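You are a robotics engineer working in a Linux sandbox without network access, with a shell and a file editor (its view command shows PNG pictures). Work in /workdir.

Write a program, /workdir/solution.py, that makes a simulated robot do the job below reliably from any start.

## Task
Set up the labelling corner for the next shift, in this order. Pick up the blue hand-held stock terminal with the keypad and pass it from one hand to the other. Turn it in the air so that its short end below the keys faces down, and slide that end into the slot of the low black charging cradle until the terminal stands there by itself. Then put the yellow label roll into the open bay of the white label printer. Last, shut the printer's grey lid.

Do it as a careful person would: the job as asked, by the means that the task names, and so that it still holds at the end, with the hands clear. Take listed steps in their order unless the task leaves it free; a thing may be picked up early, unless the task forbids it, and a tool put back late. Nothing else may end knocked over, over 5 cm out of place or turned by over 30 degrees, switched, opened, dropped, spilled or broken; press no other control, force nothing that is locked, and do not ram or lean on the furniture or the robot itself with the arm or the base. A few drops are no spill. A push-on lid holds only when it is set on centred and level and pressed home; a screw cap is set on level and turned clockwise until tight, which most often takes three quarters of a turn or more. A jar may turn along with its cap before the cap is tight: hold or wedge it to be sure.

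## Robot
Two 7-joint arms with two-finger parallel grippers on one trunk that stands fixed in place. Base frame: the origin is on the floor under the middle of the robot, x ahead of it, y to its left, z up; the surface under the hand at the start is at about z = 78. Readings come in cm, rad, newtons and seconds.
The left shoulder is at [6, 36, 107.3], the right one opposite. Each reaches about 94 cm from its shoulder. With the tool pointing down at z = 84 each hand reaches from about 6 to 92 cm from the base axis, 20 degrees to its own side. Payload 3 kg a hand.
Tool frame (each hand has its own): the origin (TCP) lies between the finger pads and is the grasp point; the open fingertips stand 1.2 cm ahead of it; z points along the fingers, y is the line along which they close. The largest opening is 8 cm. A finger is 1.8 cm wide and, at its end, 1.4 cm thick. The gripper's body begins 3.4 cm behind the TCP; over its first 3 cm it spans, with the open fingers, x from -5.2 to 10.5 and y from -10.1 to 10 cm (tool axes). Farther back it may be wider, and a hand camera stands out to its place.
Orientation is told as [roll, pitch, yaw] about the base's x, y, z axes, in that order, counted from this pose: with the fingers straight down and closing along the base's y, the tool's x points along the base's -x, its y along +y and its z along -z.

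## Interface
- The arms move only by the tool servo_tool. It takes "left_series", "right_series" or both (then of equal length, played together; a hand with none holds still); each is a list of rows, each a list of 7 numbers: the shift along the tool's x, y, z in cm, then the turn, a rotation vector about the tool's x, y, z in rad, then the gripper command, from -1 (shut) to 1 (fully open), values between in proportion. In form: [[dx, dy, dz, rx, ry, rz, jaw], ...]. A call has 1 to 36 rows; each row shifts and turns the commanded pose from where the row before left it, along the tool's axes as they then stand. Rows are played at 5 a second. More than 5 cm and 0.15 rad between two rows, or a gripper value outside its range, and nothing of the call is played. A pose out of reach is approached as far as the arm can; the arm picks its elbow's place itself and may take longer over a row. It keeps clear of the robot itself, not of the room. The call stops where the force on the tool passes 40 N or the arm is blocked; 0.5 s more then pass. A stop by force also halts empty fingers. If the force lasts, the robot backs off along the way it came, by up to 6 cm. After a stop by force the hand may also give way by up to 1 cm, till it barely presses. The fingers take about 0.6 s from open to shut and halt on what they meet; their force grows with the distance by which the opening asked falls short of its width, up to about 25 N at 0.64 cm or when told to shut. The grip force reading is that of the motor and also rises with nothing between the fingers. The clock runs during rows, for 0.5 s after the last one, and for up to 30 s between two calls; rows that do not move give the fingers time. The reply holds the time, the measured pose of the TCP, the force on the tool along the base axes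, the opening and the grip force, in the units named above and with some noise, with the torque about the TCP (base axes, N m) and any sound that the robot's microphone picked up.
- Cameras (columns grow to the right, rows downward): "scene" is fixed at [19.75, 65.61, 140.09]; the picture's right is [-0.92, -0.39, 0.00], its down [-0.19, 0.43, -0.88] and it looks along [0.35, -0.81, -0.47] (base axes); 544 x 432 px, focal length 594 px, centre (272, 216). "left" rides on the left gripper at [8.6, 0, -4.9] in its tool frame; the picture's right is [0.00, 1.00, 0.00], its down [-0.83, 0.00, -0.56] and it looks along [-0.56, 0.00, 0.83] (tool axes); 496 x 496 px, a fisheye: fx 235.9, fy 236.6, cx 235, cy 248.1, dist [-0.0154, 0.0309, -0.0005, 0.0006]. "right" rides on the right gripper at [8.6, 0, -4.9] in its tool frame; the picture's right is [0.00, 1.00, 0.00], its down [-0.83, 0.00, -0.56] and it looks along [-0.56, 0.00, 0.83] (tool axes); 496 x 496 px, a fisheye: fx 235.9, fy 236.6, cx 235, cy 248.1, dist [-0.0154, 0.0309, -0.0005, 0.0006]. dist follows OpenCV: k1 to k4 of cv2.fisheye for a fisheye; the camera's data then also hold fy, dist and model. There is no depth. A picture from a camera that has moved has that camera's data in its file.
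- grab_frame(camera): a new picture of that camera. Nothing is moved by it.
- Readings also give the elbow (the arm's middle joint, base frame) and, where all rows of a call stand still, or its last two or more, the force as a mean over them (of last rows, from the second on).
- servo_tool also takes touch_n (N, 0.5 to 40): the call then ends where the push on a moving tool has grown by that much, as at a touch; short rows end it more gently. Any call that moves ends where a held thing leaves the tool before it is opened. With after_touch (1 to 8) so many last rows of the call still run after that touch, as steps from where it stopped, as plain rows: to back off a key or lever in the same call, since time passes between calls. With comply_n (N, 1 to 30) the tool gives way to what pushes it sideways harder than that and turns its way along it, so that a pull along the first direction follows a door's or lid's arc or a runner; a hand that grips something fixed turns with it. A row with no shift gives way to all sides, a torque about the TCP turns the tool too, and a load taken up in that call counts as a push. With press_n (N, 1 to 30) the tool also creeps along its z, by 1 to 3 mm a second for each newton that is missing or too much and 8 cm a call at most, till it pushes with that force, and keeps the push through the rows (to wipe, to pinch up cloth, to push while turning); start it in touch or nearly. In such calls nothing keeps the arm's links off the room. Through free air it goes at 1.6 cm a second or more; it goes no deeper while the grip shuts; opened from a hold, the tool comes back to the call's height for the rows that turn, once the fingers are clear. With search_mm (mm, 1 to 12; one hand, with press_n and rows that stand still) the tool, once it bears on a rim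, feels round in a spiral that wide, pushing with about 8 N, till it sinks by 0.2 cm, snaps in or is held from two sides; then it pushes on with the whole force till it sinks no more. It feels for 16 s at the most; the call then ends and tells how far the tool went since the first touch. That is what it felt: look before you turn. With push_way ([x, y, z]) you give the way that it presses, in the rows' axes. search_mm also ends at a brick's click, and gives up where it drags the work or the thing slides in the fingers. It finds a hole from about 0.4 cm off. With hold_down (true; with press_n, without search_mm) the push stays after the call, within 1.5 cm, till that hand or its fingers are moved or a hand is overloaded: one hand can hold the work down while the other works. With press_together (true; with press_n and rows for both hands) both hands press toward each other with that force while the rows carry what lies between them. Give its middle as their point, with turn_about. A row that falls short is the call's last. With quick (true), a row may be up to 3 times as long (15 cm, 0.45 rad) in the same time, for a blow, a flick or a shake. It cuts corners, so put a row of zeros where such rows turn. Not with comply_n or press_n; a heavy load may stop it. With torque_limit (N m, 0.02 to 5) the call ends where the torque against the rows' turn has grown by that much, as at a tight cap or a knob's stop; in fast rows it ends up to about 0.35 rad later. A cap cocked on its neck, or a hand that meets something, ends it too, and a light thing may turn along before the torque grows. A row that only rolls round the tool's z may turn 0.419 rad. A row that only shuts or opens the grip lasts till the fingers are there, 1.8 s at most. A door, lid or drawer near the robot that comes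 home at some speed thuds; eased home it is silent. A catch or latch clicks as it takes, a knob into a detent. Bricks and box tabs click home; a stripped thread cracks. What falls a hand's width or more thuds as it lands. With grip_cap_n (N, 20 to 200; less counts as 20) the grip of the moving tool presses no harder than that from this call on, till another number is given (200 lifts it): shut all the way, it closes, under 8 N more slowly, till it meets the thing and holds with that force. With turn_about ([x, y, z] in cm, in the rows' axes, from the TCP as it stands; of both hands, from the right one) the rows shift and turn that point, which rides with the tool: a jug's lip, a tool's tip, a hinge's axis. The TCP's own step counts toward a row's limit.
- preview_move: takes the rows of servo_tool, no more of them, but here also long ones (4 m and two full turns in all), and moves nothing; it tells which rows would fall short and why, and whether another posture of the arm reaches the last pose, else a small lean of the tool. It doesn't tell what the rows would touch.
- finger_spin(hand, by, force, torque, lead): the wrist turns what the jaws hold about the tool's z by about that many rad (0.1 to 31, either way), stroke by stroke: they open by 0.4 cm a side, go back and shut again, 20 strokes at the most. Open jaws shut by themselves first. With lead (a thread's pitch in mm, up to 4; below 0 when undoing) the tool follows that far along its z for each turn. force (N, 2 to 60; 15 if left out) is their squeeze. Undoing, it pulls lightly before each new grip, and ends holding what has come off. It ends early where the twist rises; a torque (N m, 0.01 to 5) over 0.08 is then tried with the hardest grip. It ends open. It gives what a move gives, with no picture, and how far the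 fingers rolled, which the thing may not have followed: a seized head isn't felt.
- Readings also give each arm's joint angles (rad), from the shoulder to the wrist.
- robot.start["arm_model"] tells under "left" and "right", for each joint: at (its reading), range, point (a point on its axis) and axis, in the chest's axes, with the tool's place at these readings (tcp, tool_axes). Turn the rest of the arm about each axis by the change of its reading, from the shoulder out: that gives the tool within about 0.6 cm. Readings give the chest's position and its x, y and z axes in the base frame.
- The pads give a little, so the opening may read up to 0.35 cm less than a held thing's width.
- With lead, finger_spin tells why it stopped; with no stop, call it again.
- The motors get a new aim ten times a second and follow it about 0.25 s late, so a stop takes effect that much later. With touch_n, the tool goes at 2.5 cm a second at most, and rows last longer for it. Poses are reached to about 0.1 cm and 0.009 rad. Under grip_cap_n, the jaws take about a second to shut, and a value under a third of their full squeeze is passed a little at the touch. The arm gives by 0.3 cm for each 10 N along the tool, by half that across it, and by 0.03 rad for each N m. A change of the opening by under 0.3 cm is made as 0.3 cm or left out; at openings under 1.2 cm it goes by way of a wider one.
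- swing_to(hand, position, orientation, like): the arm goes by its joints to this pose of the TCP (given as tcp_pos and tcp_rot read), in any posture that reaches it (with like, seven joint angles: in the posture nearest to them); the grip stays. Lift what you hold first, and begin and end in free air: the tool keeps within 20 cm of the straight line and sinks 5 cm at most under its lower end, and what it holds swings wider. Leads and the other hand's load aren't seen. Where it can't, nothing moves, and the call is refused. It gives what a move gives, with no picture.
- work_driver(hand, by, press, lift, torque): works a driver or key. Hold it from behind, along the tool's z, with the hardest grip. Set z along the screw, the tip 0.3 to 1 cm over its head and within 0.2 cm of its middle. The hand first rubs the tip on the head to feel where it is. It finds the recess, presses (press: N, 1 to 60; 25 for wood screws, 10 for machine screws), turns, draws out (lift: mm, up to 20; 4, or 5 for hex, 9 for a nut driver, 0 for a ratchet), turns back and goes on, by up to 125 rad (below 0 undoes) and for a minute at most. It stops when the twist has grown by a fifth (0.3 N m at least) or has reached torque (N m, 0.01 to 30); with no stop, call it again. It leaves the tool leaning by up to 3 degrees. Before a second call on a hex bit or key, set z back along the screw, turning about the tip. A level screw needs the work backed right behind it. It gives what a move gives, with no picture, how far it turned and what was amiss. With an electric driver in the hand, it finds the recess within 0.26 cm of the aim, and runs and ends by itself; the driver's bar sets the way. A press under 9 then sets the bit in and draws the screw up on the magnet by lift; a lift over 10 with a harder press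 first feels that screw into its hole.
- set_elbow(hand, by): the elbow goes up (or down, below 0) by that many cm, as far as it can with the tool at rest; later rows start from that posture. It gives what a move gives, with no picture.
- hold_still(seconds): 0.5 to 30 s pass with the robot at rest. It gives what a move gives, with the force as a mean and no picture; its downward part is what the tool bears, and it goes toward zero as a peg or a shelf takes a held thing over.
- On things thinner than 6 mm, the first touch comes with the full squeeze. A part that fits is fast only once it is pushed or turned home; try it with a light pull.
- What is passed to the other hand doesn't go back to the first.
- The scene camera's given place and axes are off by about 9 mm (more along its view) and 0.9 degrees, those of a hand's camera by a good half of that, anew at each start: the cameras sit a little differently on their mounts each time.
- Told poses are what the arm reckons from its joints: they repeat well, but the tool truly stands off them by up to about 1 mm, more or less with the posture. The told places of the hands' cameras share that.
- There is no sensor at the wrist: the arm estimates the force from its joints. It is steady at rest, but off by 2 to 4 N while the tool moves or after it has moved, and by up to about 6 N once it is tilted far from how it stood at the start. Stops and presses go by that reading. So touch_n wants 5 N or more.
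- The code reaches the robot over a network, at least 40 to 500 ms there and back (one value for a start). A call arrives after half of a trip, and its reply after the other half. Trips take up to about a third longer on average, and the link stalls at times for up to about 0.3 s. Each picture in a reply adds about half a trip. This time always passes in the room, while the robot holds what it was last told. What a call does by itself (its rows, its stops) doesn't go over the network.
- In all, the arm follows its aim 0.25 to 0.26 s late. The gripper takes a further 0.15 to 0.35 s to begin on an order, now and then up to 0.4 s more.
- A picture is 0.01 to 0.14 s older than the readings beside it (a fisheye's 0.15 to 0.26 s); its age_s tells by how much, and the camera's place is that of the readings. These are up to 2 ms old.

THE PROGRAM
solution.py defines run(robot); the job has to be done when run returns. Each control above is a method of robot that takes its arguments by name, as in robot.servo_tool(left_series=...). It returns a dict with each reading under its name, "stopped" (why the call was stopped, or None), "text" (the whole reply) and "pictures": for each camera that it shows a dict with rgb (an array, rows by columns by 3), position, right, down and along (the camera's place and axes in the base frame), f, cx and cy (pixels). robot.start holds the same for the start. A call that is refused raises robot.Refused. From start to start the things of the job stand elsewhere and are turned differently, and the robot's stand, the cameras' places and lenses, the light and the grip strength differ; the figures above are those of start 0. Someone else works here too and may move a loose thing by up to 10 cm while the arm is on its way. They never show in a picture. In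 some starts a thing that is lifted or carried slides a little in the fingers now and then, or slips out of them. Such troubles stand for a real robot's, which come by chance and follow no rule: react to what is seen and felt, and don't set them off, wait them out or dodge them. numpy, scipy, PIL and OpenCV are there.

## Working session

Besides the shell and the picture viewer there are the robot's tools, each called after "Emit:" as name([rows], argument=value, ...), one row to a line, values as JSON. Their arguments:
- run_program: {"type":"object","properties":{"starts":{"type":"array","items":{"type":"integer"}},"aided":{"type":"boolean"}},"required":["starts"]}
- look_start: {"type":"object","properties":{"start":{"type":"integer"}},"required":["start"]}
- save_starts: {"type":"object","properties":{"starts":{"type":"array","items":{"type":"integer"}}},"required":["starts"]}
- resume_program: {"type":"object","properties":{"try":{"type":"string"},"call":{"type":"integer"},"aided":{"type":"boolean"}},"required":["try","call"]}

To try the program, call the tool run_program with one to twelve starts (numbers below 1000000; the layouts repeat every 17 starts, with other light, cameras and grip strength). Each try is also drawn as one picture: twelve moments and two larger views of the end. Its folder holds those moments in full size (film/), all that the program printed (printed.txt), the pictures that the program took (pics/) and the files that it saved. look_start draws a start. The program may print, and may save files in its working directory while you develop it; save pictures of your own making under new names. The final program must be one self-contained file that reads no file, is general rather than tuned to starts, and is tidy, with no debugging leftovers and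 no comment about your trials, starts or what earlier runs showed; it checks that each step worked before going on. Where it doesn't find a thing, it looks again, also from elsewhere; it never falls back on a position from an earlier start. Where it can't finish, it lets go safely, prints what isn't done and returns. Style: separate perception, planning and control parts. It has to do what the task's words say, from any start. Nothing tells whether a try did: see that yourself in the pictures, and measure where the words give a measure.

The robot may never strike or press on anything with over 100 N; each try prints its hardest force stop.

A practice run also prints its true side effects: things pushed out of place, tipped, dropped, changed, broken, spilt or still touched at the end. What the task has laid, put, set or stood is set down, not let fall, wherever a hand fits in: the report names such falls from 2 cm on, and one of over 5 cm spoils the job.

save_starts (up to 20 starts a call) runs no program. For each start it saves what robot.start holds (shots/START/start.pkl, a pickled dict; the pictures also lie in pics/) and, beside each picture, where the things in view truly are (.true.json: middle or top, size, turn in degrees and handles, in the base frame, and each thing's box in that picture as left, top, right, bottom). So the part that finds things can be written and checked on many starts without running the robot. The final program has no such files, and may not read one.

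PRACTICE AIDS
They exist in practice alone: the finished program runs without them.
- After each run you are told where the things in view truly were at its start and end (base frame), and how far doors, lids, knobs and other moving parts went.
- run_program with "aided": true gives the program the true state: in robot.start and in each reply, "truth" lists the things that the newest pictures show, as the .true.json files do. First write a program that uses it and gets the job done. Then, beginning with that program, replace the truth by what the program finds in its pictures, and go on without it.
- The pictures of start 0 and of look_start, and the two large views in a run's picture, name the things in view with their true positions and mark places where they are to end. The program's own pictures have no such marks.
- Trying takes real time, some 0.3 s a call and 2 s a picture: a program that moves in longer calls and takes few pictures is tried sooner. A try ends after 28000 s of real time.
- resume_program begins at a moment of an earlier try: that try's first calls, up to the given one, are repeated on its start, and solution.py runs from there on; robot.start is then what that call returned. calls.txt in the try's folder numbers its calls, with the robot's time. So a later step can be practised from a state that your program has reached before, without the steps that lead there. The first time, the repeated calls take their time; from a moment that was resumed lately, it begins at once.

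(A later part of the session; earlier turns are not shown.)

Emit:
run_program(starts=[1000,1001,1002,1003,1004,1005,1006,1007,1008,1009], aided=false)

```text
start 1000: the program ran to its end; ended at 217 s after 129 calls; force stops 1, the hardest at 40 N; side effects: none; picture: runs/026_start1000/film.png
truly, at the start (base frame, cm): stock terminal middle [44.7, 3.0, 79.2], turned -90.0 degrees; charging cradle well top [75.0, 15.0, 79.8], turned -90.0 degrees; label roll middle [59.0, -29.0, 81.1], turned -48.0 degrees; printer roll bay top [69.8, -1.0, 79.4], turned -90.0 degrees; printer lid middle [76.3, -1.0, 92.9], turned to 100.0 degrees (shut 0.0, open 100.0); printer power key middle [60.2, 3.0, 87.0], slid to -0.0 (shut 0.0, open 0.2); charging cradle middle [75.0, 15.0, 81.8], turned -90.0 degrees; print key middle [60.2, -5.0, 87.0], slid to -0.0 (shut 0.0, open 0.2); label printer middle [64.5, -1.0, 82.9], turned -90.0 degrees; terminal one key middle [45.6, 4.8, 80.4], slid to -0.0 (shut 0.0, open 0.2); terminal four key middle [44.1, 4.8, 80.4], slid to -0.0 (shut 0.0, open 0.2); terminal two key middle [45.6, 3.0, 80.4], slid to -0.0 (shut 0.0, open 0.2); price checker middle [71.0, -25.0, 88.0], turned -90.0 degrees; terminal seven key middle [42.6, 4.8, 80.4], slid to -0.0 (shut 0.0, open 0.2); terminal five key middle [44.1, 3.0, 80.4], slid to -0.0 (shut 0.0, open 0.2); terminal three key middle [45.6, 1.2, 80.4], slid to -0.0 (shut 0.0, open 0.2)
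truly, at the end (base frame, cm): stock terminal middle [75.1, 14.9, 87.6], turned -90.0 degrees; label roll middle [69.2, -0.9, 82.5], turned -77.0 degrees; printer lid middle [69.7, -0.9, 87.4], turned to -0.0 degrees (shut 0.0, open 100.0); kids wash bottle middle [60.2, -53.9, 90.8], turned -87.0 degrees; dome cap middle [57.0, -49.3, 86.1], turned 88.0 degrees; rubber stamp middle [45.0, -30.0, 81.9], turned -90.0 degrees; kids wash bottle middle [60.0, -64.7, 91.4], turned -100.0 degrees; dome cap middle [67.7, -53.5, 91.1], turned -87.0 degrees; kids wash bottle middle [62.6, -58.5, 86.3], turned -84.0 degrees; kids wash bottle middle [64.5, -49.5, 86.1], turned 88.0 degrees; kids wash bottle middle [61.7, -51.1, 81.2], turned -100.0 degrees; dome cap middle [58.2, -59.1, 81.5], turned -102.0 degrees; slotted basket middle [62.8, -62.5, 88.5], turned -90.0 degrees; dome cap middle [66.9, -66.6, 93.3], turned -100.0 degrees; dome cap middle [70.0, -57.7, 85.6], turned -84.0 degrees; dome cap middle [66.8, -66.0, 86.9], turned 105.0 degrees
truly, parts that move: printer lid turns from 0 (shut) to 100 (open) degrees: 100 at the start, -0 to 100 on the way, -0 at the end; printer power key slides from 0 (shut) to 2 (open) mm: -0 at the start, -0 to -0 on the way, -0 at the end; print key slides from 0 (shut) to 2 (open) mm: -0 at the start, -0 to -0 on the way, -0 at the end; terminal one key slides from 0 (shut) to 2 (open) mm: -0 at the start, -0 to -0 on the way, -0 at the end; terminal four key slides from 0 (shut) to 2 (open) mm: -0 at the start, -0 to -0 on the way, -0 at the end; terminal two key slides from 0 (shut) to 2 (open) mm: -0 at the start, -0 to -0 on the way, -0 at the end; terminal seven key slides from 0 (shut) to 2 (open) mm: -0 at the start,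 -0 to -0 on the way, -0 at the end; terminal five key slides from 0 (shut) to 2 (open) mm: -0 at the start, -0 to -0 on the way, -0 at the end
Done: the terminal stands in its cradle, the roll is in the printer and the lid is shut.

start 1001: the program ran to its end; ended at 209 s after 131 calls; force stops 1, the hardest at 40 N; side effects: none; picture: runs/026_start1001/film.png
truly, at the start (base frame, cm): stock terminal middle [49.8, 8.0, 79.2], turned -90.0 degrees; charging cradle well top [80.0, 20.0, 79.8], turned -90.0 degrees; label roll middle [64.2, -19.0, 81.1], turned -66.0 degrees; printer lid middle [81.3, 4.0, 92.9], turned to 100.0 degrees (shut 0.0, open 100.0); printer power key middle [65.2, 8.0, 87.0], slid to -0.0 (shut 0.0, open 0.2); terminal four key middle [49.1, 9.8, 80.4], slid to -0.0 (shut 0.0, open 0.2); terminal one key middle [50.6, 9.8, 80.4], slid to -0.0 (shut 0.0, open 0.2); terminal seven key middle [47.6, 9.8, 80.4], slid to -0.0 (shut 0.0, open 0.2); terminal clear key middle [46.1, 9.8, 80.4], slid to -0.0 (shut 0.0, open 0.2); terminal five key middle [49.1, 8.0, 80.4], slid to -0.0 (shut 0.0, open 0.2); terminal two key middle [50.6, 8.0, 80.4], slid to -0.0 (shut 0.0, open 0.2); terminal eight key middle [47.6, 8.0, 80.4], slid to -0.0 (shut 0.0, open 0.2); terminal zero key middle [46.1, 8.0, 80.4], slid to -0.0 (shut 0.0, open 0.2); terminal six key middle [49.1, 6.2, 80.4], slid to -0.0 (shut 0.0, open 0.2); terminal three key middle [50.6, 6.2, 80.4], slid to -0.0 (shut 0.0, open 0.2); terminal nine key middle [47.6, 6.2, 80.4], slid to -0.0 (shut 0.0, open 0.2)
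truly, at the end (base frame, cm): stock terminal middle [80.1, 19.9, 87.5], turned -90.0 degrees; printer lid middle [74.7, 4.0, 87.4], turned to -0.0 degrees (shut 0.0, open 100.0); kids wash bottle middle [65.2, -48.9, 90.8], turned -87.0 degrees; dome cap middle [62.0, -44.3, 86.1], turned 88.0 degrees; kids wash bottle middle [64.9, -59.7, 91.4], turned -100.0 degrees; rubber stamp middle [50.0, -25.0, 81.9], turned -90.0 degrees; kids wash bottle middle [67.6, -53.5, 86.3], turned -84.0 degrees; dome cap middle [72.7, -48.5, 91.1], turned -87.0 degrees; kids wash bottle middle [66.7, -46.1, 81.2], turned -100.0 degrees; dome cap middle [63.2, -54.2, 81.5], turned -102.0 degrees; kids wash bottle middle [64.6, -63.0, 86.1], turned 104.0 degrees; kids wash bottle middle [69.5, -44.5, 86.1], turned 88.0 degrees; slotted basket middle [67.8, -57.5, 88.5], turned -90.0 degrees; dome cap middle [71.9, -61.7, 93.3], turned -100.0 degrees; kids wash bottle middle [66.3, -70.4, 89.3], turned -83.0 degrees; kids wash bottle middle [65.5, -63.9, 81.1], turned -99.0 degrees
truly, parts that move: printer lid turns from 0 (shut) to 100 (open) degrees: 100 at the start, -0 to 100 on the way, -0 at the end; printer power key slides from 0 (shut) to 2 (open) mm: -0 at the start, -0 to -0 on the way, -0 at the end; terminal four key slides from 0 (shut) to 2 (open) mm: -0 at the start, -0 to -0 on the way, -0 at the end; terminal one key slides from 0 (shut) to 2 (open) mm: -0 at the start, -0 to -0 on the way, -0 at the end; terminal seven key slides from 0 (shut) to 2 (open) mm: -0 at the start, -0 to -0 on the way, -0 at the end; terminal clear key slides from 0 (shut) to 2 (open) mm: -0 at the start, -0 to -0 on the way, -0 at the end; terminal five key slides from 0 (shut) to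 2 (open) mm: -0 at the start, -0 to -0 on the way, -0 at the end; terminal two key slides from 0 (shut) to 2 (open) mm: -0 at the start, -0 to -0 on the way, -0 at the end
Done: the terminal stands in its cradle, the roll is in the printer and the lid is shut.

start 1002: the program ran to its end; ended at 209 s after 128 calls; force stops 1, the hardest at 40 N; side effects: none; picture: runs/026_start1002/film.png
truly, at the start (base frame, cm): stock terminal middle [44.7, 3.0, 79.2], turned -90.0 degrees; charging cradle well top [75.0, 15.0, 79.8], turned -90.0 degrees; label roll middle [52.9, -23.3, 81.1], turned -72.0 degrees; printer roll bay top [69.8, -1.0, 79.4], turned -90.0 degrees; printer lid middle [76.3, -1.0, 92.9], turned to 100.0 degrees (shut 0.0, open 100.0); printer power key middle [60.2, 3.0, 87.0], slid to -0.0 (shut 0.0, open 0.2); rubber stamp middle [45.0, -30.0, 81.9], turned -90.0 degrees; kids wash bottle middle [60.2, -53.9, 90.8], turned -87.0 degrees; price checker middle [71.0, -25.0, 88.0], turned -90.0 degrees; print key middle [60.2, -5.0, 87.0], slid to -0.0 (shut 0.0, open 0.2); charging cradle middle [75.0, 15.0, 81.8], turned -90.0 degrees; dome cap middle [57.0, -49.3, 86.1], turned 88.0 degrees; terminal one key middle [45.6, 4.8, 80.4], slid to -0.0 (shut 0.0, open 0.2); terminal four key middle [44.1, 4.8, 80.4], slid to -0.0 (shut 0.0, open 0.2); terminal two key middle [45.6, 3.0, 80.4], slid to -0.0 (shut 0.0, open 0.2); label printer middle [64.5, -1.0, 82.9], turned -90.0 degrees
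truly, at the end (base frame, cm): stock terminal middle [75.1, 15.0, 87.6], turned -90.0 degrees; label roll middle [69.3, -0.8, 82.5], turned -65.0 degrees; printer lid middle [69.7, -1.0, 87.4], turned to -0.0 degrees (shut 0.0, open 100.0); kids wash bottle middle [60.2, -53.9, 90.8], turned -87.0 degrees; dome cap middle [57.0, -49.3, 86.1], turned 88.0 degrees; rubber stamp middle [45.0, -30.0, 81.9], turned -90.0 degrees; kids wash bottle middle [60.0, -64.7, 91.4], turned -100.0 degrees; dome cap middle [67.7, -53.5, 91.1], turned -87.0 degrees; kids wash bottle middle [62.6, -58.5, 86.3], turned -84.0 degrees; kids wash bottle middle [64.5, -49.5, 86.1], turned 88.0 degrees; kids wash bottle middle [61.7, -51.1, 81.2], turned -100.0 degrees; dome cap middle [58.2, -59.1, 81.5], turned -102.0 degrees; slotted basket middle [62.8, -62.5, 88.5], turned -90.0 degrees; dome cap middle [66.9, -66.6, 93.3], turned -100.0 degrees; dome cap middle [70.0, -57.7, 85.6], turned -84.0 degrees; dome cap middle [66.8, -66.0, 86.9], turned 105.0 degrees
truly, parts that move: printer lid turns from 0 (shut) to 100 (open) degrees: 100 at the start, -0 to 100 on the way, -0 at the end; printer power key slides from 0 (shut) to 2 (open) mm: -0 at the start, -0 to -0 on the way, -0 at the end; print key slides from 0 (shut) to 2 (open) mm: -0 at the start, -0 to -0 on the way, -0 at the end; terminal one key slides from 0 (shut) to 2 (open) mm: -0 at the start, -0 to -0 on the way, -0 at the end; terminal four key slides from 0 (shut) to 2 (open) mm: -0 at the start, -0 to -0 on the way, -0 at the end; terminal two key slides from 0 (shut) to 2 (open) mm: -0 at the start, -0 to -0 on the way, -0 at the end; terminal seven key slides from 0 (shut) to 2 (open) mm: -0 at the start,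 -0 to -0 on the way, -0 at the end; terminal clear key slides from 0 (shut) to 2 (open) mm: -0 at the start, -0 to -0 on the way, -0 at the end
Done: the terminal stands in its cradle, the roll is in the printer and the lid is shut.

start 1003: the program ran to its end; ended at 344 s after 198 calls; force stops 1, the hardest at 40 N; side effects: none; picture: runs/026_start1003/film.png
truly, at the start (base frame, cm): stock terminal middle [44.8, 3.0, 79.2], turned -90.0 degrees; charging cradle well top [75.0, 15.0, 79.8], turned -90.0 degrees; label roll middle [49.5, -20.5, 81.1], turned -28.0 degrees; printer roll bay top [69.7, -1.0, 79.4], turned -90.0 degrees; printer lid middle [76.3, -1.0, 92.9], turned to 100.0 degrees (shut 0.0, open 100.0); price checker middle [71.0, -25.0, 88.0], turned -90.0 degrees; price checker clear key middle [67.2, -27.8, 81.2], slid to -0.0 (shut 0.0, open 0.2); price checker power key middle [67.2, -22.2, 81.2], slid to -0.0 (shut 0.0, open 0.2); print key middle [60.2, -5.0, 87.0], slid to -0.0 (shut 0.0, open 0.2); dome cap middle [57.0, -49.3, 86.1], turned 88.0 degrees; rubber stamp middle [45.0, -30.0, 81.9], turned -90.0 degrees; dome cap middle [67.7, -53.5, 91.1], turned -87.0 degrees; kids wash bottle middle [60.2, -53.9, 90.8], turned -87.0 degrees; kids wash bottle middle [64.5, -49.5, 86.1], turned 88.0 degrees; printer power key middle [60.2, 3.0, 87.0], slid to -0.0 (shut 0.0, open 0.2); label printer middle [64.5, -1.0, 82.9], turned -90.0 degrees
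truly, at the end (base frame, cm): stock terminal middle [75.1, 15.0, 87.6], turned -91.0 degrees; charging cradle well top [75.0, 15.0, 79.8], turned -90.0 degrees; label roll middle [69.6, -1.0, 82.5], turned -44.0 degrees; printer lid middle [69.7, -1.0, 87.4], turned to -0.0 degrees (shut 0.0, open 100.0); kids wash bottle middle [60.2, -53.9, 90.8], turned -87.0 degrees; dome cap middle [57.0, -49.3, 86.1], turned 88.0 degrees; rubber stamp middle [45.0, -30.0, 81.9], turned -90.0 degrees; kids wash bottle middle [59.9, -64.7, 91.4], turned -100.0 degrees; dome cap middle [67.7, -53.5, 91.1], turned -87.0 degrees; kids wash bottle middle [62.6, -58.5, 86.3], turned -84.0 degrees; kids wash bottle middle [64.5, -49.5, 86.1], turned 88.0 degrees; kids wash bottle middle [61.7, -51.1, 81.2], turned -100.0 degrees; dome cap middle [58.2, -59.2, 81.5], turned -102.0 degrees; slotted basket middle [62.8, -62.5, 88.5], turned -90.0 degrees; dome cap middle [66.9, -66.7, 93.3], turned -100.0 degrees; kids wash bottle middle [59.6, -68.0, 86.1], turned 104.0 degrees
truly, parts that move: printer lid turns from 0 (shut) to 100 (open) degrees: 100 at the start, -0 to 100 on the way, -0 at the end; price checker clear key slides from 0 (shut) to 2 (open) mm: -0 at the start, -0 to -0 on the way, -0 at the end; price checker power key slides from 0 (shut) to 2 (open) mm: -0 at the start, -0 to -0 on the way, -0 at the end; print key slides from 0 (shut) to 2 (open) mm: -0 at the start, -0 to -0 on the way, -0 at the end; printer power key slides from 0 (shut) to 2 (open) mm: -0 at the start, -0 to -0 on the way, -0 at the end; terminal one key slides from 0 (shut) to 2 (open) mm: -0 at the start, -0 to -0 on the way, -0 at the end; terminal four key slides from 0 (shut) to 2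 (open) mm: -0 at the start, -0 to -0 on the way, -0 at the end; terminal seven key slides from 0 (shut) to 2 (open) mm: -0 at the start, -0 to -0 on the way, -0 at the end
Setback: the terminal slipped out of the left hand; trying again.
This grip on the terminal won't do; laying it down to take it anew.
Setback: the terminal slipped out of the left hand; trying again.
Done: the terminal stands in its cradle, the roll is in the printer and the lid is shut.

start 1004: the program ran to its end; ended at 206 s after 128 calls; force stops 0; side effects: none; picture: runs/026_start1004/film.png
truly, at the start (base frame, cm): stock terminal middle [44.8, 3.0, 79.2], turned -90.0 degrees; charging cradle well top [75.0, 15.0, 79.8], turned -90.0 degrees; label roll middle [37.1, -33.0, 81.1], turned -88.0 degrees; printer roll bay top [69.7, -1.0, 79.4], turned -90.0 degrees; printer lid middle [76.3, -1.0, 92.9], turned to 100.0 degrees (shut 0.0, open 100.0); price checker middle [71.0, -25.0, 88.0], turned -90.0 degrees; price checker clear key middle [67.2, -27.8, 81.2], slid to -0.0 (shut 0.0, open 0.2); price checker power key middle [67.2, -22.2, 81.2], slid to -0.0 (shut 0.0, open 0.2); print key middle [60.2, -5.0, 87.0], slid to -0.0 (shut 0.0, open 0.2); dome cap middle [67.7, -53.5, 91.1], turned -87.0 degrees; kids wash bottle middle [60.2, -53.9, 90.8], turned -87.0 degrees; dome cap middle [57.0, -49.3, 86.1], turned 88.0 degrees; kids wash bottle middle [64.5, -49.5, 86.1], turned 88.0 degrees; printer power key middle [60.2, 3.0, 87.0], slid to -0.0 (shut 0.0, open 0.2); rubber stamp middle [45.0, -30.0, 81.9], turned -90.0 degrees; charging cradle middle [75.0, 15.0, 81.8], turned -90.0 degrees
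truly, at the end (base frame, cm): stock terminal middle [75.1, 15.0, 87.6], turned -90.0 degrees; charging cradle well top [75.0, 15.0, 79.8], turned -90.0 degrees; label roll middle [69.1, -0.9, 82.5], turned -104.0 degrees; printer lid middle [69.7, -1.0, 87.4], turned to -0.0 degrees (shut 0.0, open 100.0); kids wash bottle middle [60.2, -53.9, 90.8], turned -87.0 degrees; dome cap middle [57.0, -49.3, 86.1], turned 88.0 degrees; rubber stamp middle [45.0, -30.0, 81.9], turned -90.0 degrees; kids wash bottle middle [59.9, -64.7, 91.4], turned -100.0 degrees; dome cap middle [67.7, -53.5, 91.1], turned -87.0 degrees; kids wash bottle middle [62.6, -58.5, 86.3], turned -84.0 degrees; kids wash bottle middle [64.5, -49.5, 86.1], turned 88.0 degrees; kids wash bottle middle [61.7, -51.1, 81.2], turned -100.0 degrees; dome cap middle [58.2, -59.2, 81.5], turned -102.0 degrees; slotted basket middle [62.8, -62.5, 88.5], turned -90.0 degrees; dome cap middle [66.9, -66.7, 93.3], turned -100.0 degrees; dome cap middle [70.0, -57.7, 85.6], turned -84.0 degrees
truly, parts that move: printer lid turns from 0 (shut) to 100 (open) degrees: 100 at the start, -0 to 100 on the way, -0 at the end; price checker clear key slides from 0 (shut) to 2 (open) mm: -0 at the start, -0 to -0 on the way, -0 at the end; price checker power key slides from 0 (shut) to 2 (open) mm: -0 at the start, -0 to -0 on the way, -0 at the end; print key slides from 0 (shut) to 2 (open) mm: -0 at the start, -0 to -0 on the way, -0 at the end; printer power key slides from 0 (shut) to 2 (open) mm: -0 at the start, -0 to -0 on the way, -0 at the end; terminal one key slides from 0 (shut) to 2 (open) mm: -0 at the start, -0 to -0 on the way, -0 at the end; terminal four key slides from 0 (shut) to 2 (open)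 mm: -0 at the start, -0 to -0 on the way, -0 at the end; terminal seven key slides from 0 (shut) to 2 (open) mm: -0 at the start, -0 to -0 on the way, -0 at the end
Done: the terminal stands in its cradle, the roll is in the printer and the lid is shut.

start 1005: the program ran to its end; ended at 234 s after 129 calls; force stops 1, the hardest at 40 N; side effects: none; picture: runs/026_start1005/film.png
truly, at the start (base frame, cm): stock terminal middle [44.8, 3.0, 79.2], turned -90.0 degrees; charging cradle well top [75.0, 15.0, 79.8], turned -90.0 degrees; label roll middle [24.7, -9.0, 81.1], turned -15.0 degrees; printer roll bay top [69.7, -1.0, 79.4], turned -90.0 degrees; printer lid middle [76.3, -1.0, 92.9], turned to 100.0 degrees (shut 0.0, open 100.0); price checker middle [71.0, -25.0, 88.0], turned -90.0 degrees; dome cap middle [67.7, -53.5, 91.1], turned -87.0 degrees; price checker clear key middle [67.2, -27.8, 81.2], slid to -0.0 (shut 0.0, open 0.2); kids wash bottle middle [60.2, -53.9, 90.8], turned -87.0 degrees; price checker power key middle [67.2, -22.2, 81.2], slid to -0.0 (shut 0.0, open 0.2); kids wash bottle middle [64.5, -49.5, 86.1], turned 88.0 degrees; dome cap middle [57.0, -49.3, 86.1], turned 88.0 degrees; print key middle [60.2, -5.0, 87.0], slid to -0.0 (shut 0.0, open 0.2); printer power key middle [60.2, 3.0, 87.0], slid to -0.0 (shut 0.0, open 0.2); rubber stamp middle [45.0, -30.0, 81.9], turned -90.0 degrees; kids wash bottle middle [61.7, -51.1, 81.2], turned -100.0 degrees
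truly, at the end (base frame, cm): stock terminal middle [75.1, 14.9, 87.5], turned -90.0 degrees; charging cradle well top [75.0, 15.0, 79.8], turned -90.0 degrees; label roll middle [69.3, -1.1, 82.5], turned -16.0 degrees; printer lid middle [69.7, -0.9, 87.4], turned to -0.0 degrees (shut 0.0, open 100.0); kids wash bottle middle [60.2, -53.9, 90.8], turned -87.0 degrees; dome cap middle [57.0, -49.3, 86.1], turned 88.0 degrees; rubber stamp middle [45.0, -30.0, 81.9], turned -90.0 degrees; kids wash bottle middle [59.9, -64.7, 91.4], turned -100.0 degrees; dome cap middle [67.7, -53.5, 91.1], turned -87.0 degrees; kids wash bottle middle [62.6, -58.5, 86.3], turned -84.0 degrees; kids wash bottle middle [64.5, -49.5, 86.1], turned 88.0 degrees; kids wash bottle middle [61.7, -51.1, 81.2], turned -100.0 degrees; dome cap middle [58.2, -59.2, 81.5], turned -102.0 degrees; slotted basket middle [62.8, -62.5, 88.5], turned -90.0 degrees; dome cap middle [66.9, -66.7, 93.3], turned -100.0 degrees; dome cap middle [70.0, -57.7, 85.6], turned -84.0 degrees
truly, parts that move: printer lid turns from 0 (shut) to 100 (open) degrees: 100 at the start, -0 to 100 on the way, -0 at the end; price checker clear key slides from 0 (shut) to 2 (open) mm: -0 at the start, -0 to -0 on the way, -0 at the end; price checker power key slides from 0 (shut) to 2 (open) mm: -0 at the start, -0 to -0 on the way, -0 at the end; print key slides from 0 (shut) to 2 (open) mm: -0 at the start, -0 to -0 on the way, -0 at the end; printer power key slides from 0 (shut) to 2 (open) mm: -0 at the start, -0 to -0 on the way, -0 at the end; terminal one key slides from 0 (shut) to 2 (open) mm: -0 at the start, -0 to -0 on the way, -0 at the end; terminal four key slides from 0 (shut) to 2 (open) mm: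 -0 at the start, -0 to -0 on the way, -0 at the end; terminal seven key slides from 0 (shut) to 2 (open) mm: -0 at the start, -0 to -0 on the way, -0 at the end
Done: the terminal stands in its cradle, the roll is in the printer and the lid is shut.

start 1006: the program ran to its end; ended at 434 s after 228 calls; force stops 0; side effects: none; picture: runs/026_start1006/film.png
truly, at the start (base frame, cm): stock terminal middle [44.8, 3.0, 79.2], turned -90.0 degrees; charging cradle well top [75.0, 15.0, 79.8], turned -90.0 degrees; label roll middle [36.3, -12.1, 81.1], turned -34.0 degrees; printer roll bay top [69.7, -1.0, 79.4], turned -90.0 degrees; printer lid middle [76.3, -1.0, 92.9], turned to 100.0 degrees (shut 0.0, open 100.0); price checker middle [71.0, -25.0, 88.0], turned -90.0 degrees; print key middle [60.2, -5.0, 87.0], slid to -0.0 (shut 0.0, open 0.2); price checker clear key middle [67.2, -27.8, 81.2], slid to -0.0 (shut 0.0, open 0.2); rubber stamp middle [45.0, -30.0, 81.9], turned -90.0 degrees; price checker power key middle [67.2, -22.2, 81.2], slid to -0.0 (shut 0.0, open 0.2); printer power key middle [60.2, 3.0, 87.0], slid to -0.0 (shut 0.0, open 0.2); kids wash bottle middle [60.2, -53.9, 90.8], turned -87.0 degrees; dome cap middle [57.0, -49.3, 86.1], turned 88.0 degrees; dome cap middle [67.7, -53.5, 91.1], turned -87.0 degrees; kids wash bottle middle [64.5, -49.5, 86.1], turned 88.0 degrees; charging cradle middle [75.0, 15.0, 81.8], turned -90.0 degrees
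truly, at the end (base frame, cm): stock terminal middle [75.1, 15.0, 87.5], turned -91.0 degrees; charging cradle well top [75.2, 15.0, 79.8], turned -90.0 degrees; printer lid middle [69.7, -1.0, 87.4], turned to -0.0 degrees (shut 0.0, open 100.0); kids wash bottle middle [60.2, -53.9, 90.8], turned -87.0 degrees; dome cap middle [57.0, -49.3, 86.1], turned 88.0 degrees; rubber stamp middle [45.0, -30.0, 81.9], turned -90.0 degrees; kids wash bottle middle [59.9, -64.7, 91.4], turned -100.0 degrees; dome cap middle [67.7, -53.5, 91.1], turned -87.0 degrees; kids wash bottle middle [62.6, -58.5, 86.3], turned -84.0 degrees; kids wash bottle middle [64.5, -49.5, 86.1], turned 88.0 degrees; kids wash bottle middle [61.7, -51.1, 81.2], turned -100.0 degrees; dome cap middle [58.2, -59.2, 81.5], turned -102.0 degrees; slotted basket middle [62.8, -62.5, 88.5], turned -90.0 degrees; dome cap middle [66.9, -66.7, 93.3], turned -100.0 degrees; kids wash bottle middle [59.6, -68.0, 86.1], turned 104.0 degrees; dome cap middle [70.0, -57.7, 85.6], turned -84.0 degrees
truly, parts that move: printer lid turns from 0 (shut) to 100 (open) degrees: 100 at the start, -0 to 100 on the way, -0 at the end; print key slides from 0 (shut) to 2 (open) mm: -0 at the start, -0 to -0 on the way, -0 at the end; price checker clear key slides from 0 (shut) to 2 (open) mm: -0 at the start, -0 to -0 on the way, -0 at the end; price checker power key slides from 0 (shut) to 2 (open) mm: -0 at the start, -0 to -0 on the way, -0 at the end; printer power key slides from 0 (shut) to 2 (open) mm: -0 at the start, -0 to -0 on the way, -0 at the end; terminal one key slides from 0 (shut) to 2 (open) mm: -0 at the start, -0 to -0 on the way, -0 at the end; terminal four key slides from 0 (shut) to 2 (open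) mm: -0 at the start, -0 to -0 on the way, -0 at the end; terminal seven key slides from 0 (shut) to 2 (open) mm: -0 at the start, -0 to -0 on the way, -0 at the end
Setback: the terminal slipped out of the left hand; trying again.
This grip on the terminal won't do; laying it down to take it anew.
Setback: the terminal slipped out of the left hand; trying again.
Setback: the terminal slipped out of the left hand; trying again.
Done: the terminal stands in its cradle, the roll is in the printer and the lid is shut.

start 1007: the program ran to its end; ended at 198 s after 130 calls; force stops 0; side effects: none; picture: runs/026_start1007/film.png
truly, at the start (base frame, cm): stock terminal middle [44.8, 3.0, 79.2], turned -90.0 degrees; charging cradle well top [75.0, 15.0, 79.8], turned -90.0 degrees; label roll middle [28.6, -30.9, 81.1], turned 17.0 degrees; printer roll bay top [69.7, -1.0, 79.4], turned -90.0 degrees; printer lid middle [76.3, -1.0, 92.9], turned to 100.0 degrees (shut 0.0, open 100.0); price checker middle [71.0, -25.0, 88.0], turned -90.0 degrees; print key middle [60.2, -5.0, 87.0], slid to -0.0 (shut 0.0, open 0.2); printer power key middle [60.2, 3.0, 87.0], slid to -0.0 (shut 0.0, open 0.2); price checker power key middle [67.2, -22.2, 81.2], slid to -0.0 (shut 0.0, open 0.2); price checker clear key middle [67.2, -27.8, 81.2], slid to -0.0 (shut 0.0, open 0.2); dome cap middle [67.7, -53.5, 91.1], turned -87.0 degrees; kids wash bottle middle [60.2, -53.9, 90.8], turned -87.0 degrees; kids wash bottle middle [64.5, -49.5, 86.1], turned 88.0 degrees; dome cap middle [57.0, -49.3, 86.1], turned 88.0 degrees; terminal one key middle [45.6, 4.8, 80.4], slid to -0.0 (shut 0.0, open 0.2); terminal four key middle [44.1, 4.8, 80.4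], slid to -0.0 (shut 0.0, open 0.2)
truly, at the end (base frame, cm): stock terminal middle [75.0, 14.9, 87.6], turned -90.0 degrees; label roll middle [71.4, -0.7, 82.5], turned -21.0 degrees; printer lid middle [69.7, -1.0, 87.4], turned to -0.0 degrees (shut 0.0, open 100.0); kids wash bottle middle [60.2, -53.9, 90.8], turned -87.0 degrees; dome cap middle [57.0, -49.3, 86.1], turned 88.0 degrees; rubber stamp middle [45.0, -30.0, 81.9], turned -90.0 degrees; kids wash bottle middle [59.9, -64.7, 91.4], turned -100.0 degrees; dome cap middle [67.7, -53.5, 91.1], turned -87.0 degrees; kids wash bottle middle [62.6, -58.5, 86.3], turned -84.0 degrees; kids wash bottle middle [64.5, -49.5, 86.1], turned 88.0 degrees; kids wash bottle middle [61.7, -51.1, 81.2], turned -100.0 degrees; dome cap middle [58.2, -59.2, 81.5], turned -102.0 degrees; slotted basket middle [62.8, -62.5, 88.5], turned -90.0 degrees; dome cap middle [66.9, -66.7, 93.3], turned -100.0 degrees; dome cap middle [70.0, -57.7, 85.6], turned -84.0 degrees; dome cap middle [66.8, -66.1, 86.9], turned 104.0 degrees
truly, parts that move: printer lid turns from 0 (shut) to 100 (open) degrees: 100 at the start, -0 to 100 on the way, -0 at the end; print key slides from 0 (shut) to 2 (open) mm: -0 at the start, -0 to -0 on the way, -0 at the end; printer power key slides from 0 (shut) to 2 (open) mm: -0 at the start, -0 to -0 on the way, -0 at the end; price checker power key slides from 0 (shut) to 2 (open) mm: -0 at the start, -0 to -0 on the way, -0 at the end; price checker clear key slides from 0 (shut) to 2 (open) mm: -0 at the start, -0 to -0 on the way, -0 at the end; terminal one key slides from 0 (shut) to 2 (open) mm: -0 at the start, -0 to -0 on the way, -0 at the end; terminal four key slides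 from 0 (shut) to 2 (open) mm: -0 at the start, -0 to -0 on the way, -0 at the end; terminal seven key slides from 0 (shut) to 2 (open) mm: -0 at the start, -0 to -0 on the way, -0 at the end
Done: the terminal stands in its cradle, the roll is in the printer and the lid is shut.

start 1008: the program ran to its end; ended at 213 s after 130 calls; force stops 0; side effects: none; picture: runs/026_start1008/film.png
truly, at the start (base frame, cm): stock terminal middle [44.8, 3.0, 79.2], turned -90.0 degrees; charging cradle well top [75.0, 15.0, 79.8], turned -90.0 degrees; label roll middle [29.4, 4.6, 81.1], turned 9.0 degrees; printer roll bay top [69.8, -1.0, 79.4], turned -90.0 degrees; printer lid middle [76.3, -1.0, 92.9], turned to 100.0 degrees (shut 0.0, open 100.0); print key middle [60.2, -5.0, 87.0], slid to -0.0 (shut 0.0, open 0.2); rubber stamp middle [45.0, -30.0, 81.9], turned -90.0 degrees; price checker middle [71.0, -25.0, 88.0], turned -90.0 degrees; price checker power key middle [67.2, -22.2, 81.2], slid to -0.0 (shut 0.0, open 0.2); printer power key middle [60.2, 3.0, 87.0], slid to -0.0 (shut 0.0, open 0.2); price checker clear key middle [67.2, -27.8, 81.2], slid to -0.0 (shut 0.0, open 0.2); terminal three key middle [45.6, 1.2, 80.4], slid to -0.0 (shut 0.0, open 0.2); terminal six key middle [44.1, 1.2, 80.4], slid to -0.0 (shut 0.0, open 0.2); terminal nine key middle [42.6, 1.2, 80.4], slid to -0.0 (shut 0.0, open 0.2); terminal enter key middle [41.1, 1.2, 80.4], slid to -0.0 (shut 0.0, open 0.2); dome cap middle [57.0, -49.3, 86.1], turned 88.0 degrees
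truly, at the end (base frame, cm): stock terminal middle [75.0, 14.9, 87.5], turned -90.0 degrees; label roll middle [69.4, -1.1, 82.5], turned 10.0 degrees; printer lid middle [69.7, -1.0, 87.4], turned to -0.0 degrees (shut 0.0, open 100.0); kids wash bottle middle [60.2, -53.9, 90.8], turned -87.0 degrees; dome cap middle [57.0, -49.3, 86.1], turned 88.0 degrees; rubber stamp middle [45.0, -30.0, 81.9], turned -90.0 degrees; kids wash bottle middle [60.0, -64.7, 91.4], turned -100.0 degrees; dome cap middle [67.7, -53.5, 91.1], turned -87.0 degrees; kids wash bottle middle [62.6, -58.5, 86.3], turned -84.0 degrees; kids wash bottle middle [64.5, -49.5, 86.1], turned 88.0 degrees; kids wash bottle middle [61.7, -51.1, 81.2], turned -100.0 degrees; dome cap middle [58.2, -59.1, 81.5], turned -102.0 degrees; slotted basket middle [62.8, -62.5, 88.5], turned -90.0 degrees; dome cap middle [66.9, -66.6, 93.3], turned -100.0 degrees; kids wash bottle middle [59.6, -67.9, 86.1], turned 104.0 degrees; dome cap middle [70.0, -57.7, 85.6], turned -84.0 degrees
truly, parts that move: printer lid turns from 0 (shut) to 100 (open) degrees: 100 at the start, -0 to 100 on the way, -0 at the end; print key slides from 0 (shut) to 2 (open) mm: -0 at the start, -0 to -0 on the way, -0 at the end; price checker power key slides from 0 (shut) to 2 (open) mm: -0 at the start, -0 to -0 on the way, -0 at the end; printer power key slides from 0 (shut) to 2 (open) mm: -0 at the start, -0 to -0 on the way, -0 at the end; price checker clear key slides from 0 (shut) to 2 (open) mm: -0 at the start, -0 to -0 on the way, -0 at the end; terminal three key slides from 0 (shut) to 2 (open) mm: -0 at the start, -0 to -0 on the way, -0 at the end; terminal six key slides from 0 (shut) to 2 (open) mm: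 -0 at the start, -0 to -0 on the way, -0 at the end; terminal nine key slides from 0 (shut) to 2 (open) mm: -0 at the start, -0 to -0 on the way, -0 at the end
Done: the terminal stands in its cradle, the roll is in the printer and the lid is shut.

start 1009: the program ran to its end; ended at 295 s after 169 calls; force stops 1, the hardest at 40 N; side effects: none; picture: runs/026_start1009/film.png
truly, at the start (base frame, cm): stock terminal middle [44.8, 3.0, 79.2], turned -90.0 degrees; charging cradle well top [75.0, 15.0, 79.8], turned -90.0 degrees; label roll middle [25.4, -5.3, 81.1], turned -97.0 degrees; printer roll bay top [69.7, -1.0, 79.4], turned -90.0 degrees; printer lid middle [76.3, -1.0, 92.9], turned to 100.0 degrees (shut 0.0, open 100.0); price checker middle [71.0, -25.0, 88.0], turned -90.0 degrees; price checker clear key middle [67.2, -27.8, 81.2], slid to -0.0 (shut 0.0, open 0.2); price checker power key middle [67.2, -22.2, 81.2], slid to -0.0 (shut 0.0, open 0.2); print key middle [60.2, -5.0, 87.0], slid to -0.0 (shut 0.0, open 0.2); rubber stamp middle [45.0, -30.0, 81.9], turned -90.0 degrees; dome cap middle [57.0, -49.3, 86.1], turned 88.0 degrees; dome cap middle [67.7, -53.5, 91.1], turned -87.0 degrees; kids wash bottle middle [60.2, -53.9, 90.8], turned -87.0 degrees; kids wash bottle middle [64.5, -49.5, 86.1], turned 88.0 degrees; printer power key middle [60.2, 3.0, 87.0], slid to -0.0 (shut 0.0, open 0.2); charging cradle middle [75.0, 15.0, 81.8], turned -90.0 degrees
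truly, at the end (base frame, cm): stock terminal middle [75.1, 14.9, 87.6], turned -90.0 degrees; charging cradle well top [75.0, 15.0, 79.8], turned -90.0 degrees; printer lid middle [69.7, -1.0, 87.4], turned to -0.0 degrees (shut 0.0, open 100.0); kids wash bottle middle [60.2, -53.9, 90.8], turned -87.0 degrees; dome cap middle [57.0, -49.3, 86.1], turned 88.0 degrees; rubber stamp middle [45.0, -30.0, 81.9], turned -90.0 degrees; kids wash bottle middle [59.9, -64.7, 91.4], turned -100.0 degrees; dome cap middle [67.7, -53.5, 91.1], turned -87.0 degrees; kids wash bottle middle [62.6, -58.5, 86.3], turned -84.0 degrees; kids wash bottle middle [64.5, -49.5, 86.1], turned 88.0 degrees; kids wash bottle middle [61.7, -51.1, 81.2], turned -100.0 degrees; dome cap middle [58.2, -59.2, 81.5], turned -102.0 degrees; slotted basket middle [62.8, -62.5, 88.5], turned -90.0 degrees; dome cap middle [66.9, -66.7, 93.3], turned -100.0 degrees; dome cap middle [70.0, -57.7, 85.6], turned -84.0 degrees; dome cap middle [69.0, -52.4, 81.5], turned -100.0 degrees
truly, parts that move: printer lid turns from 0 (shut) to 100 (open) degrees: 100 at the start, -0 to 100 on the way, -0 at the end; price checker clear key slides from 0 (shut) to 2 (open) mm: -0 at the start, -0 to -0 on the way, -0 at the end; price checker power key slides from 0 (shut) to 2 (open) mm: -0 at the start, -0 to -0 on the way, -0 at the end; print key slides from 0 (shut) to 2 (open) mm: -0 at the start, -0 to -0 on the way, -0 at the end; printer power key slides from 0 (shut) to 2 (open) mm: -0 at the start, -0 to -0 on the way, -0 at the end; terminal one key slides from 0 (shut) to 2 (open) mm: -0 at the start, -0 to -0 on the way, -0 at the end; terminal four key slides from 0 (shut) to 2 (open) mm: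 -0 at the start, -0 to -0 on the way, -0 at the end; terminal seven key slides from 0 (shut) to 2 (open) mm: -0 at the start, -0 to -0 on the way, -0 at the end
Setback: the terminal slipped out of the left hand; trying again.
This grip on the terminal won't do; laying it down to take it anew.
Done: the terminal stands in its cradle, the roll is in the printer and the lid is shut.
```

```bash
cd /workdir && cp solution.py /tmp/solution_v25_final.py && for s in 1001 1003 1006 1009; do echo == $s; ls runs/026_start$s; ls runs/026_start$s/pics | grep png | tail -5; done; sed -n 1,5p runs/026_start1006/calls.txt
```

```text
== 1001
calls.txt
film
film.png
pics
printed.txt
solution.py
114_right.png
120_right.png
127_right.png
137_right.png
153_right.png
== 1003
calls.txt
film
film.png
pics
printed.txt
solution.py
193_right.png
199_right.png
205_right.png
215_right.png
230_right.png
== 1006
calls.txt
film
film.png
pics
printed.txt
solution.py
227_right.png
232_right.png
239_right.png
248_right.png
264_right.png
== 1009
calls.txt
film
film.png
pics
printed.txt
solution.py
160_right.png
166_right.png
172_right.png
183_right.png
197_right.png
1 2.1 s servo_tool
2 3.9 s servo_tool
3 5.3 s hold_still
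4 5.9 s grab_frame
5 8.7 s servo_tool
```

View /workdir/runs/026_start1006/film.png

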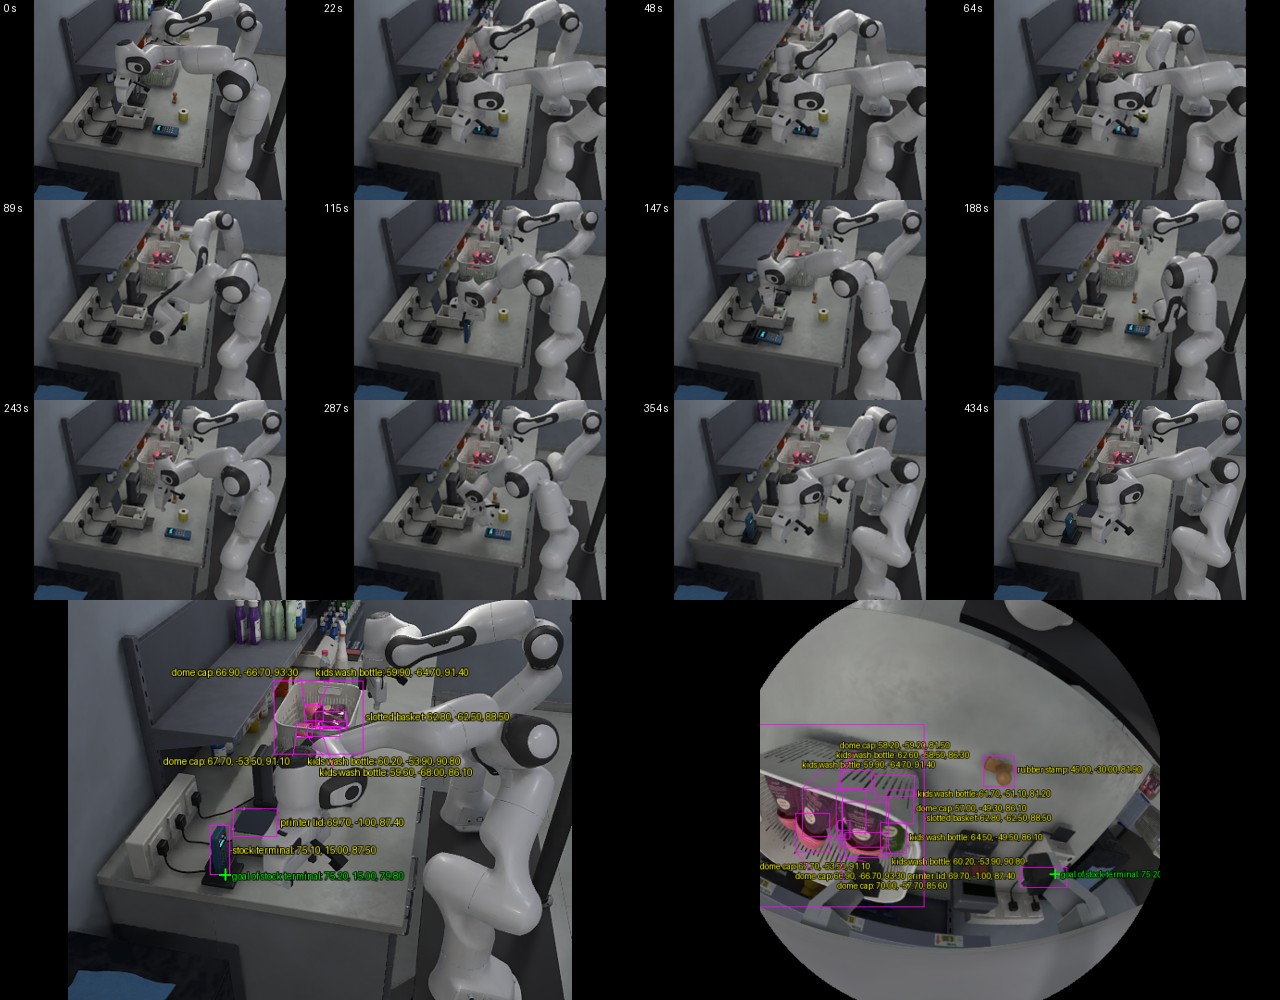

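```bash
cd /workdir && cat > /tmp/lastpics.py <<'E'
import sys,glob,cv2,numpy as np
runs=sorted(glob.glob('/workdir/runs/'+sys.argv[1]))
tiles=[]
for r in runs:
    p=sorted(glob.glob(r+'/pics/*_right.png'))[-2:]
    col=[]
    for f in p:
        im=cv2.imread(f)[70:400,80:400]
        im=cv2.resize(im,(250,258)); col.append(im)
    cv2.putText(col[0],r.split('start')[-1],(4,20),0,0.7,(0,255,255),2)
    tiles.append(np.vstack(col))
while len(tiles)%5: tiles.append(np.zeros_like(tiles[0]))
cv2.imwrite('/tmp/last.png',np.vstack([np.hstack(tiles[i:i+5]) for i in range(0,len(tiles),5)]))
E
python /tmp/lastpics.py '026_*'
```

```text
(no output)
```

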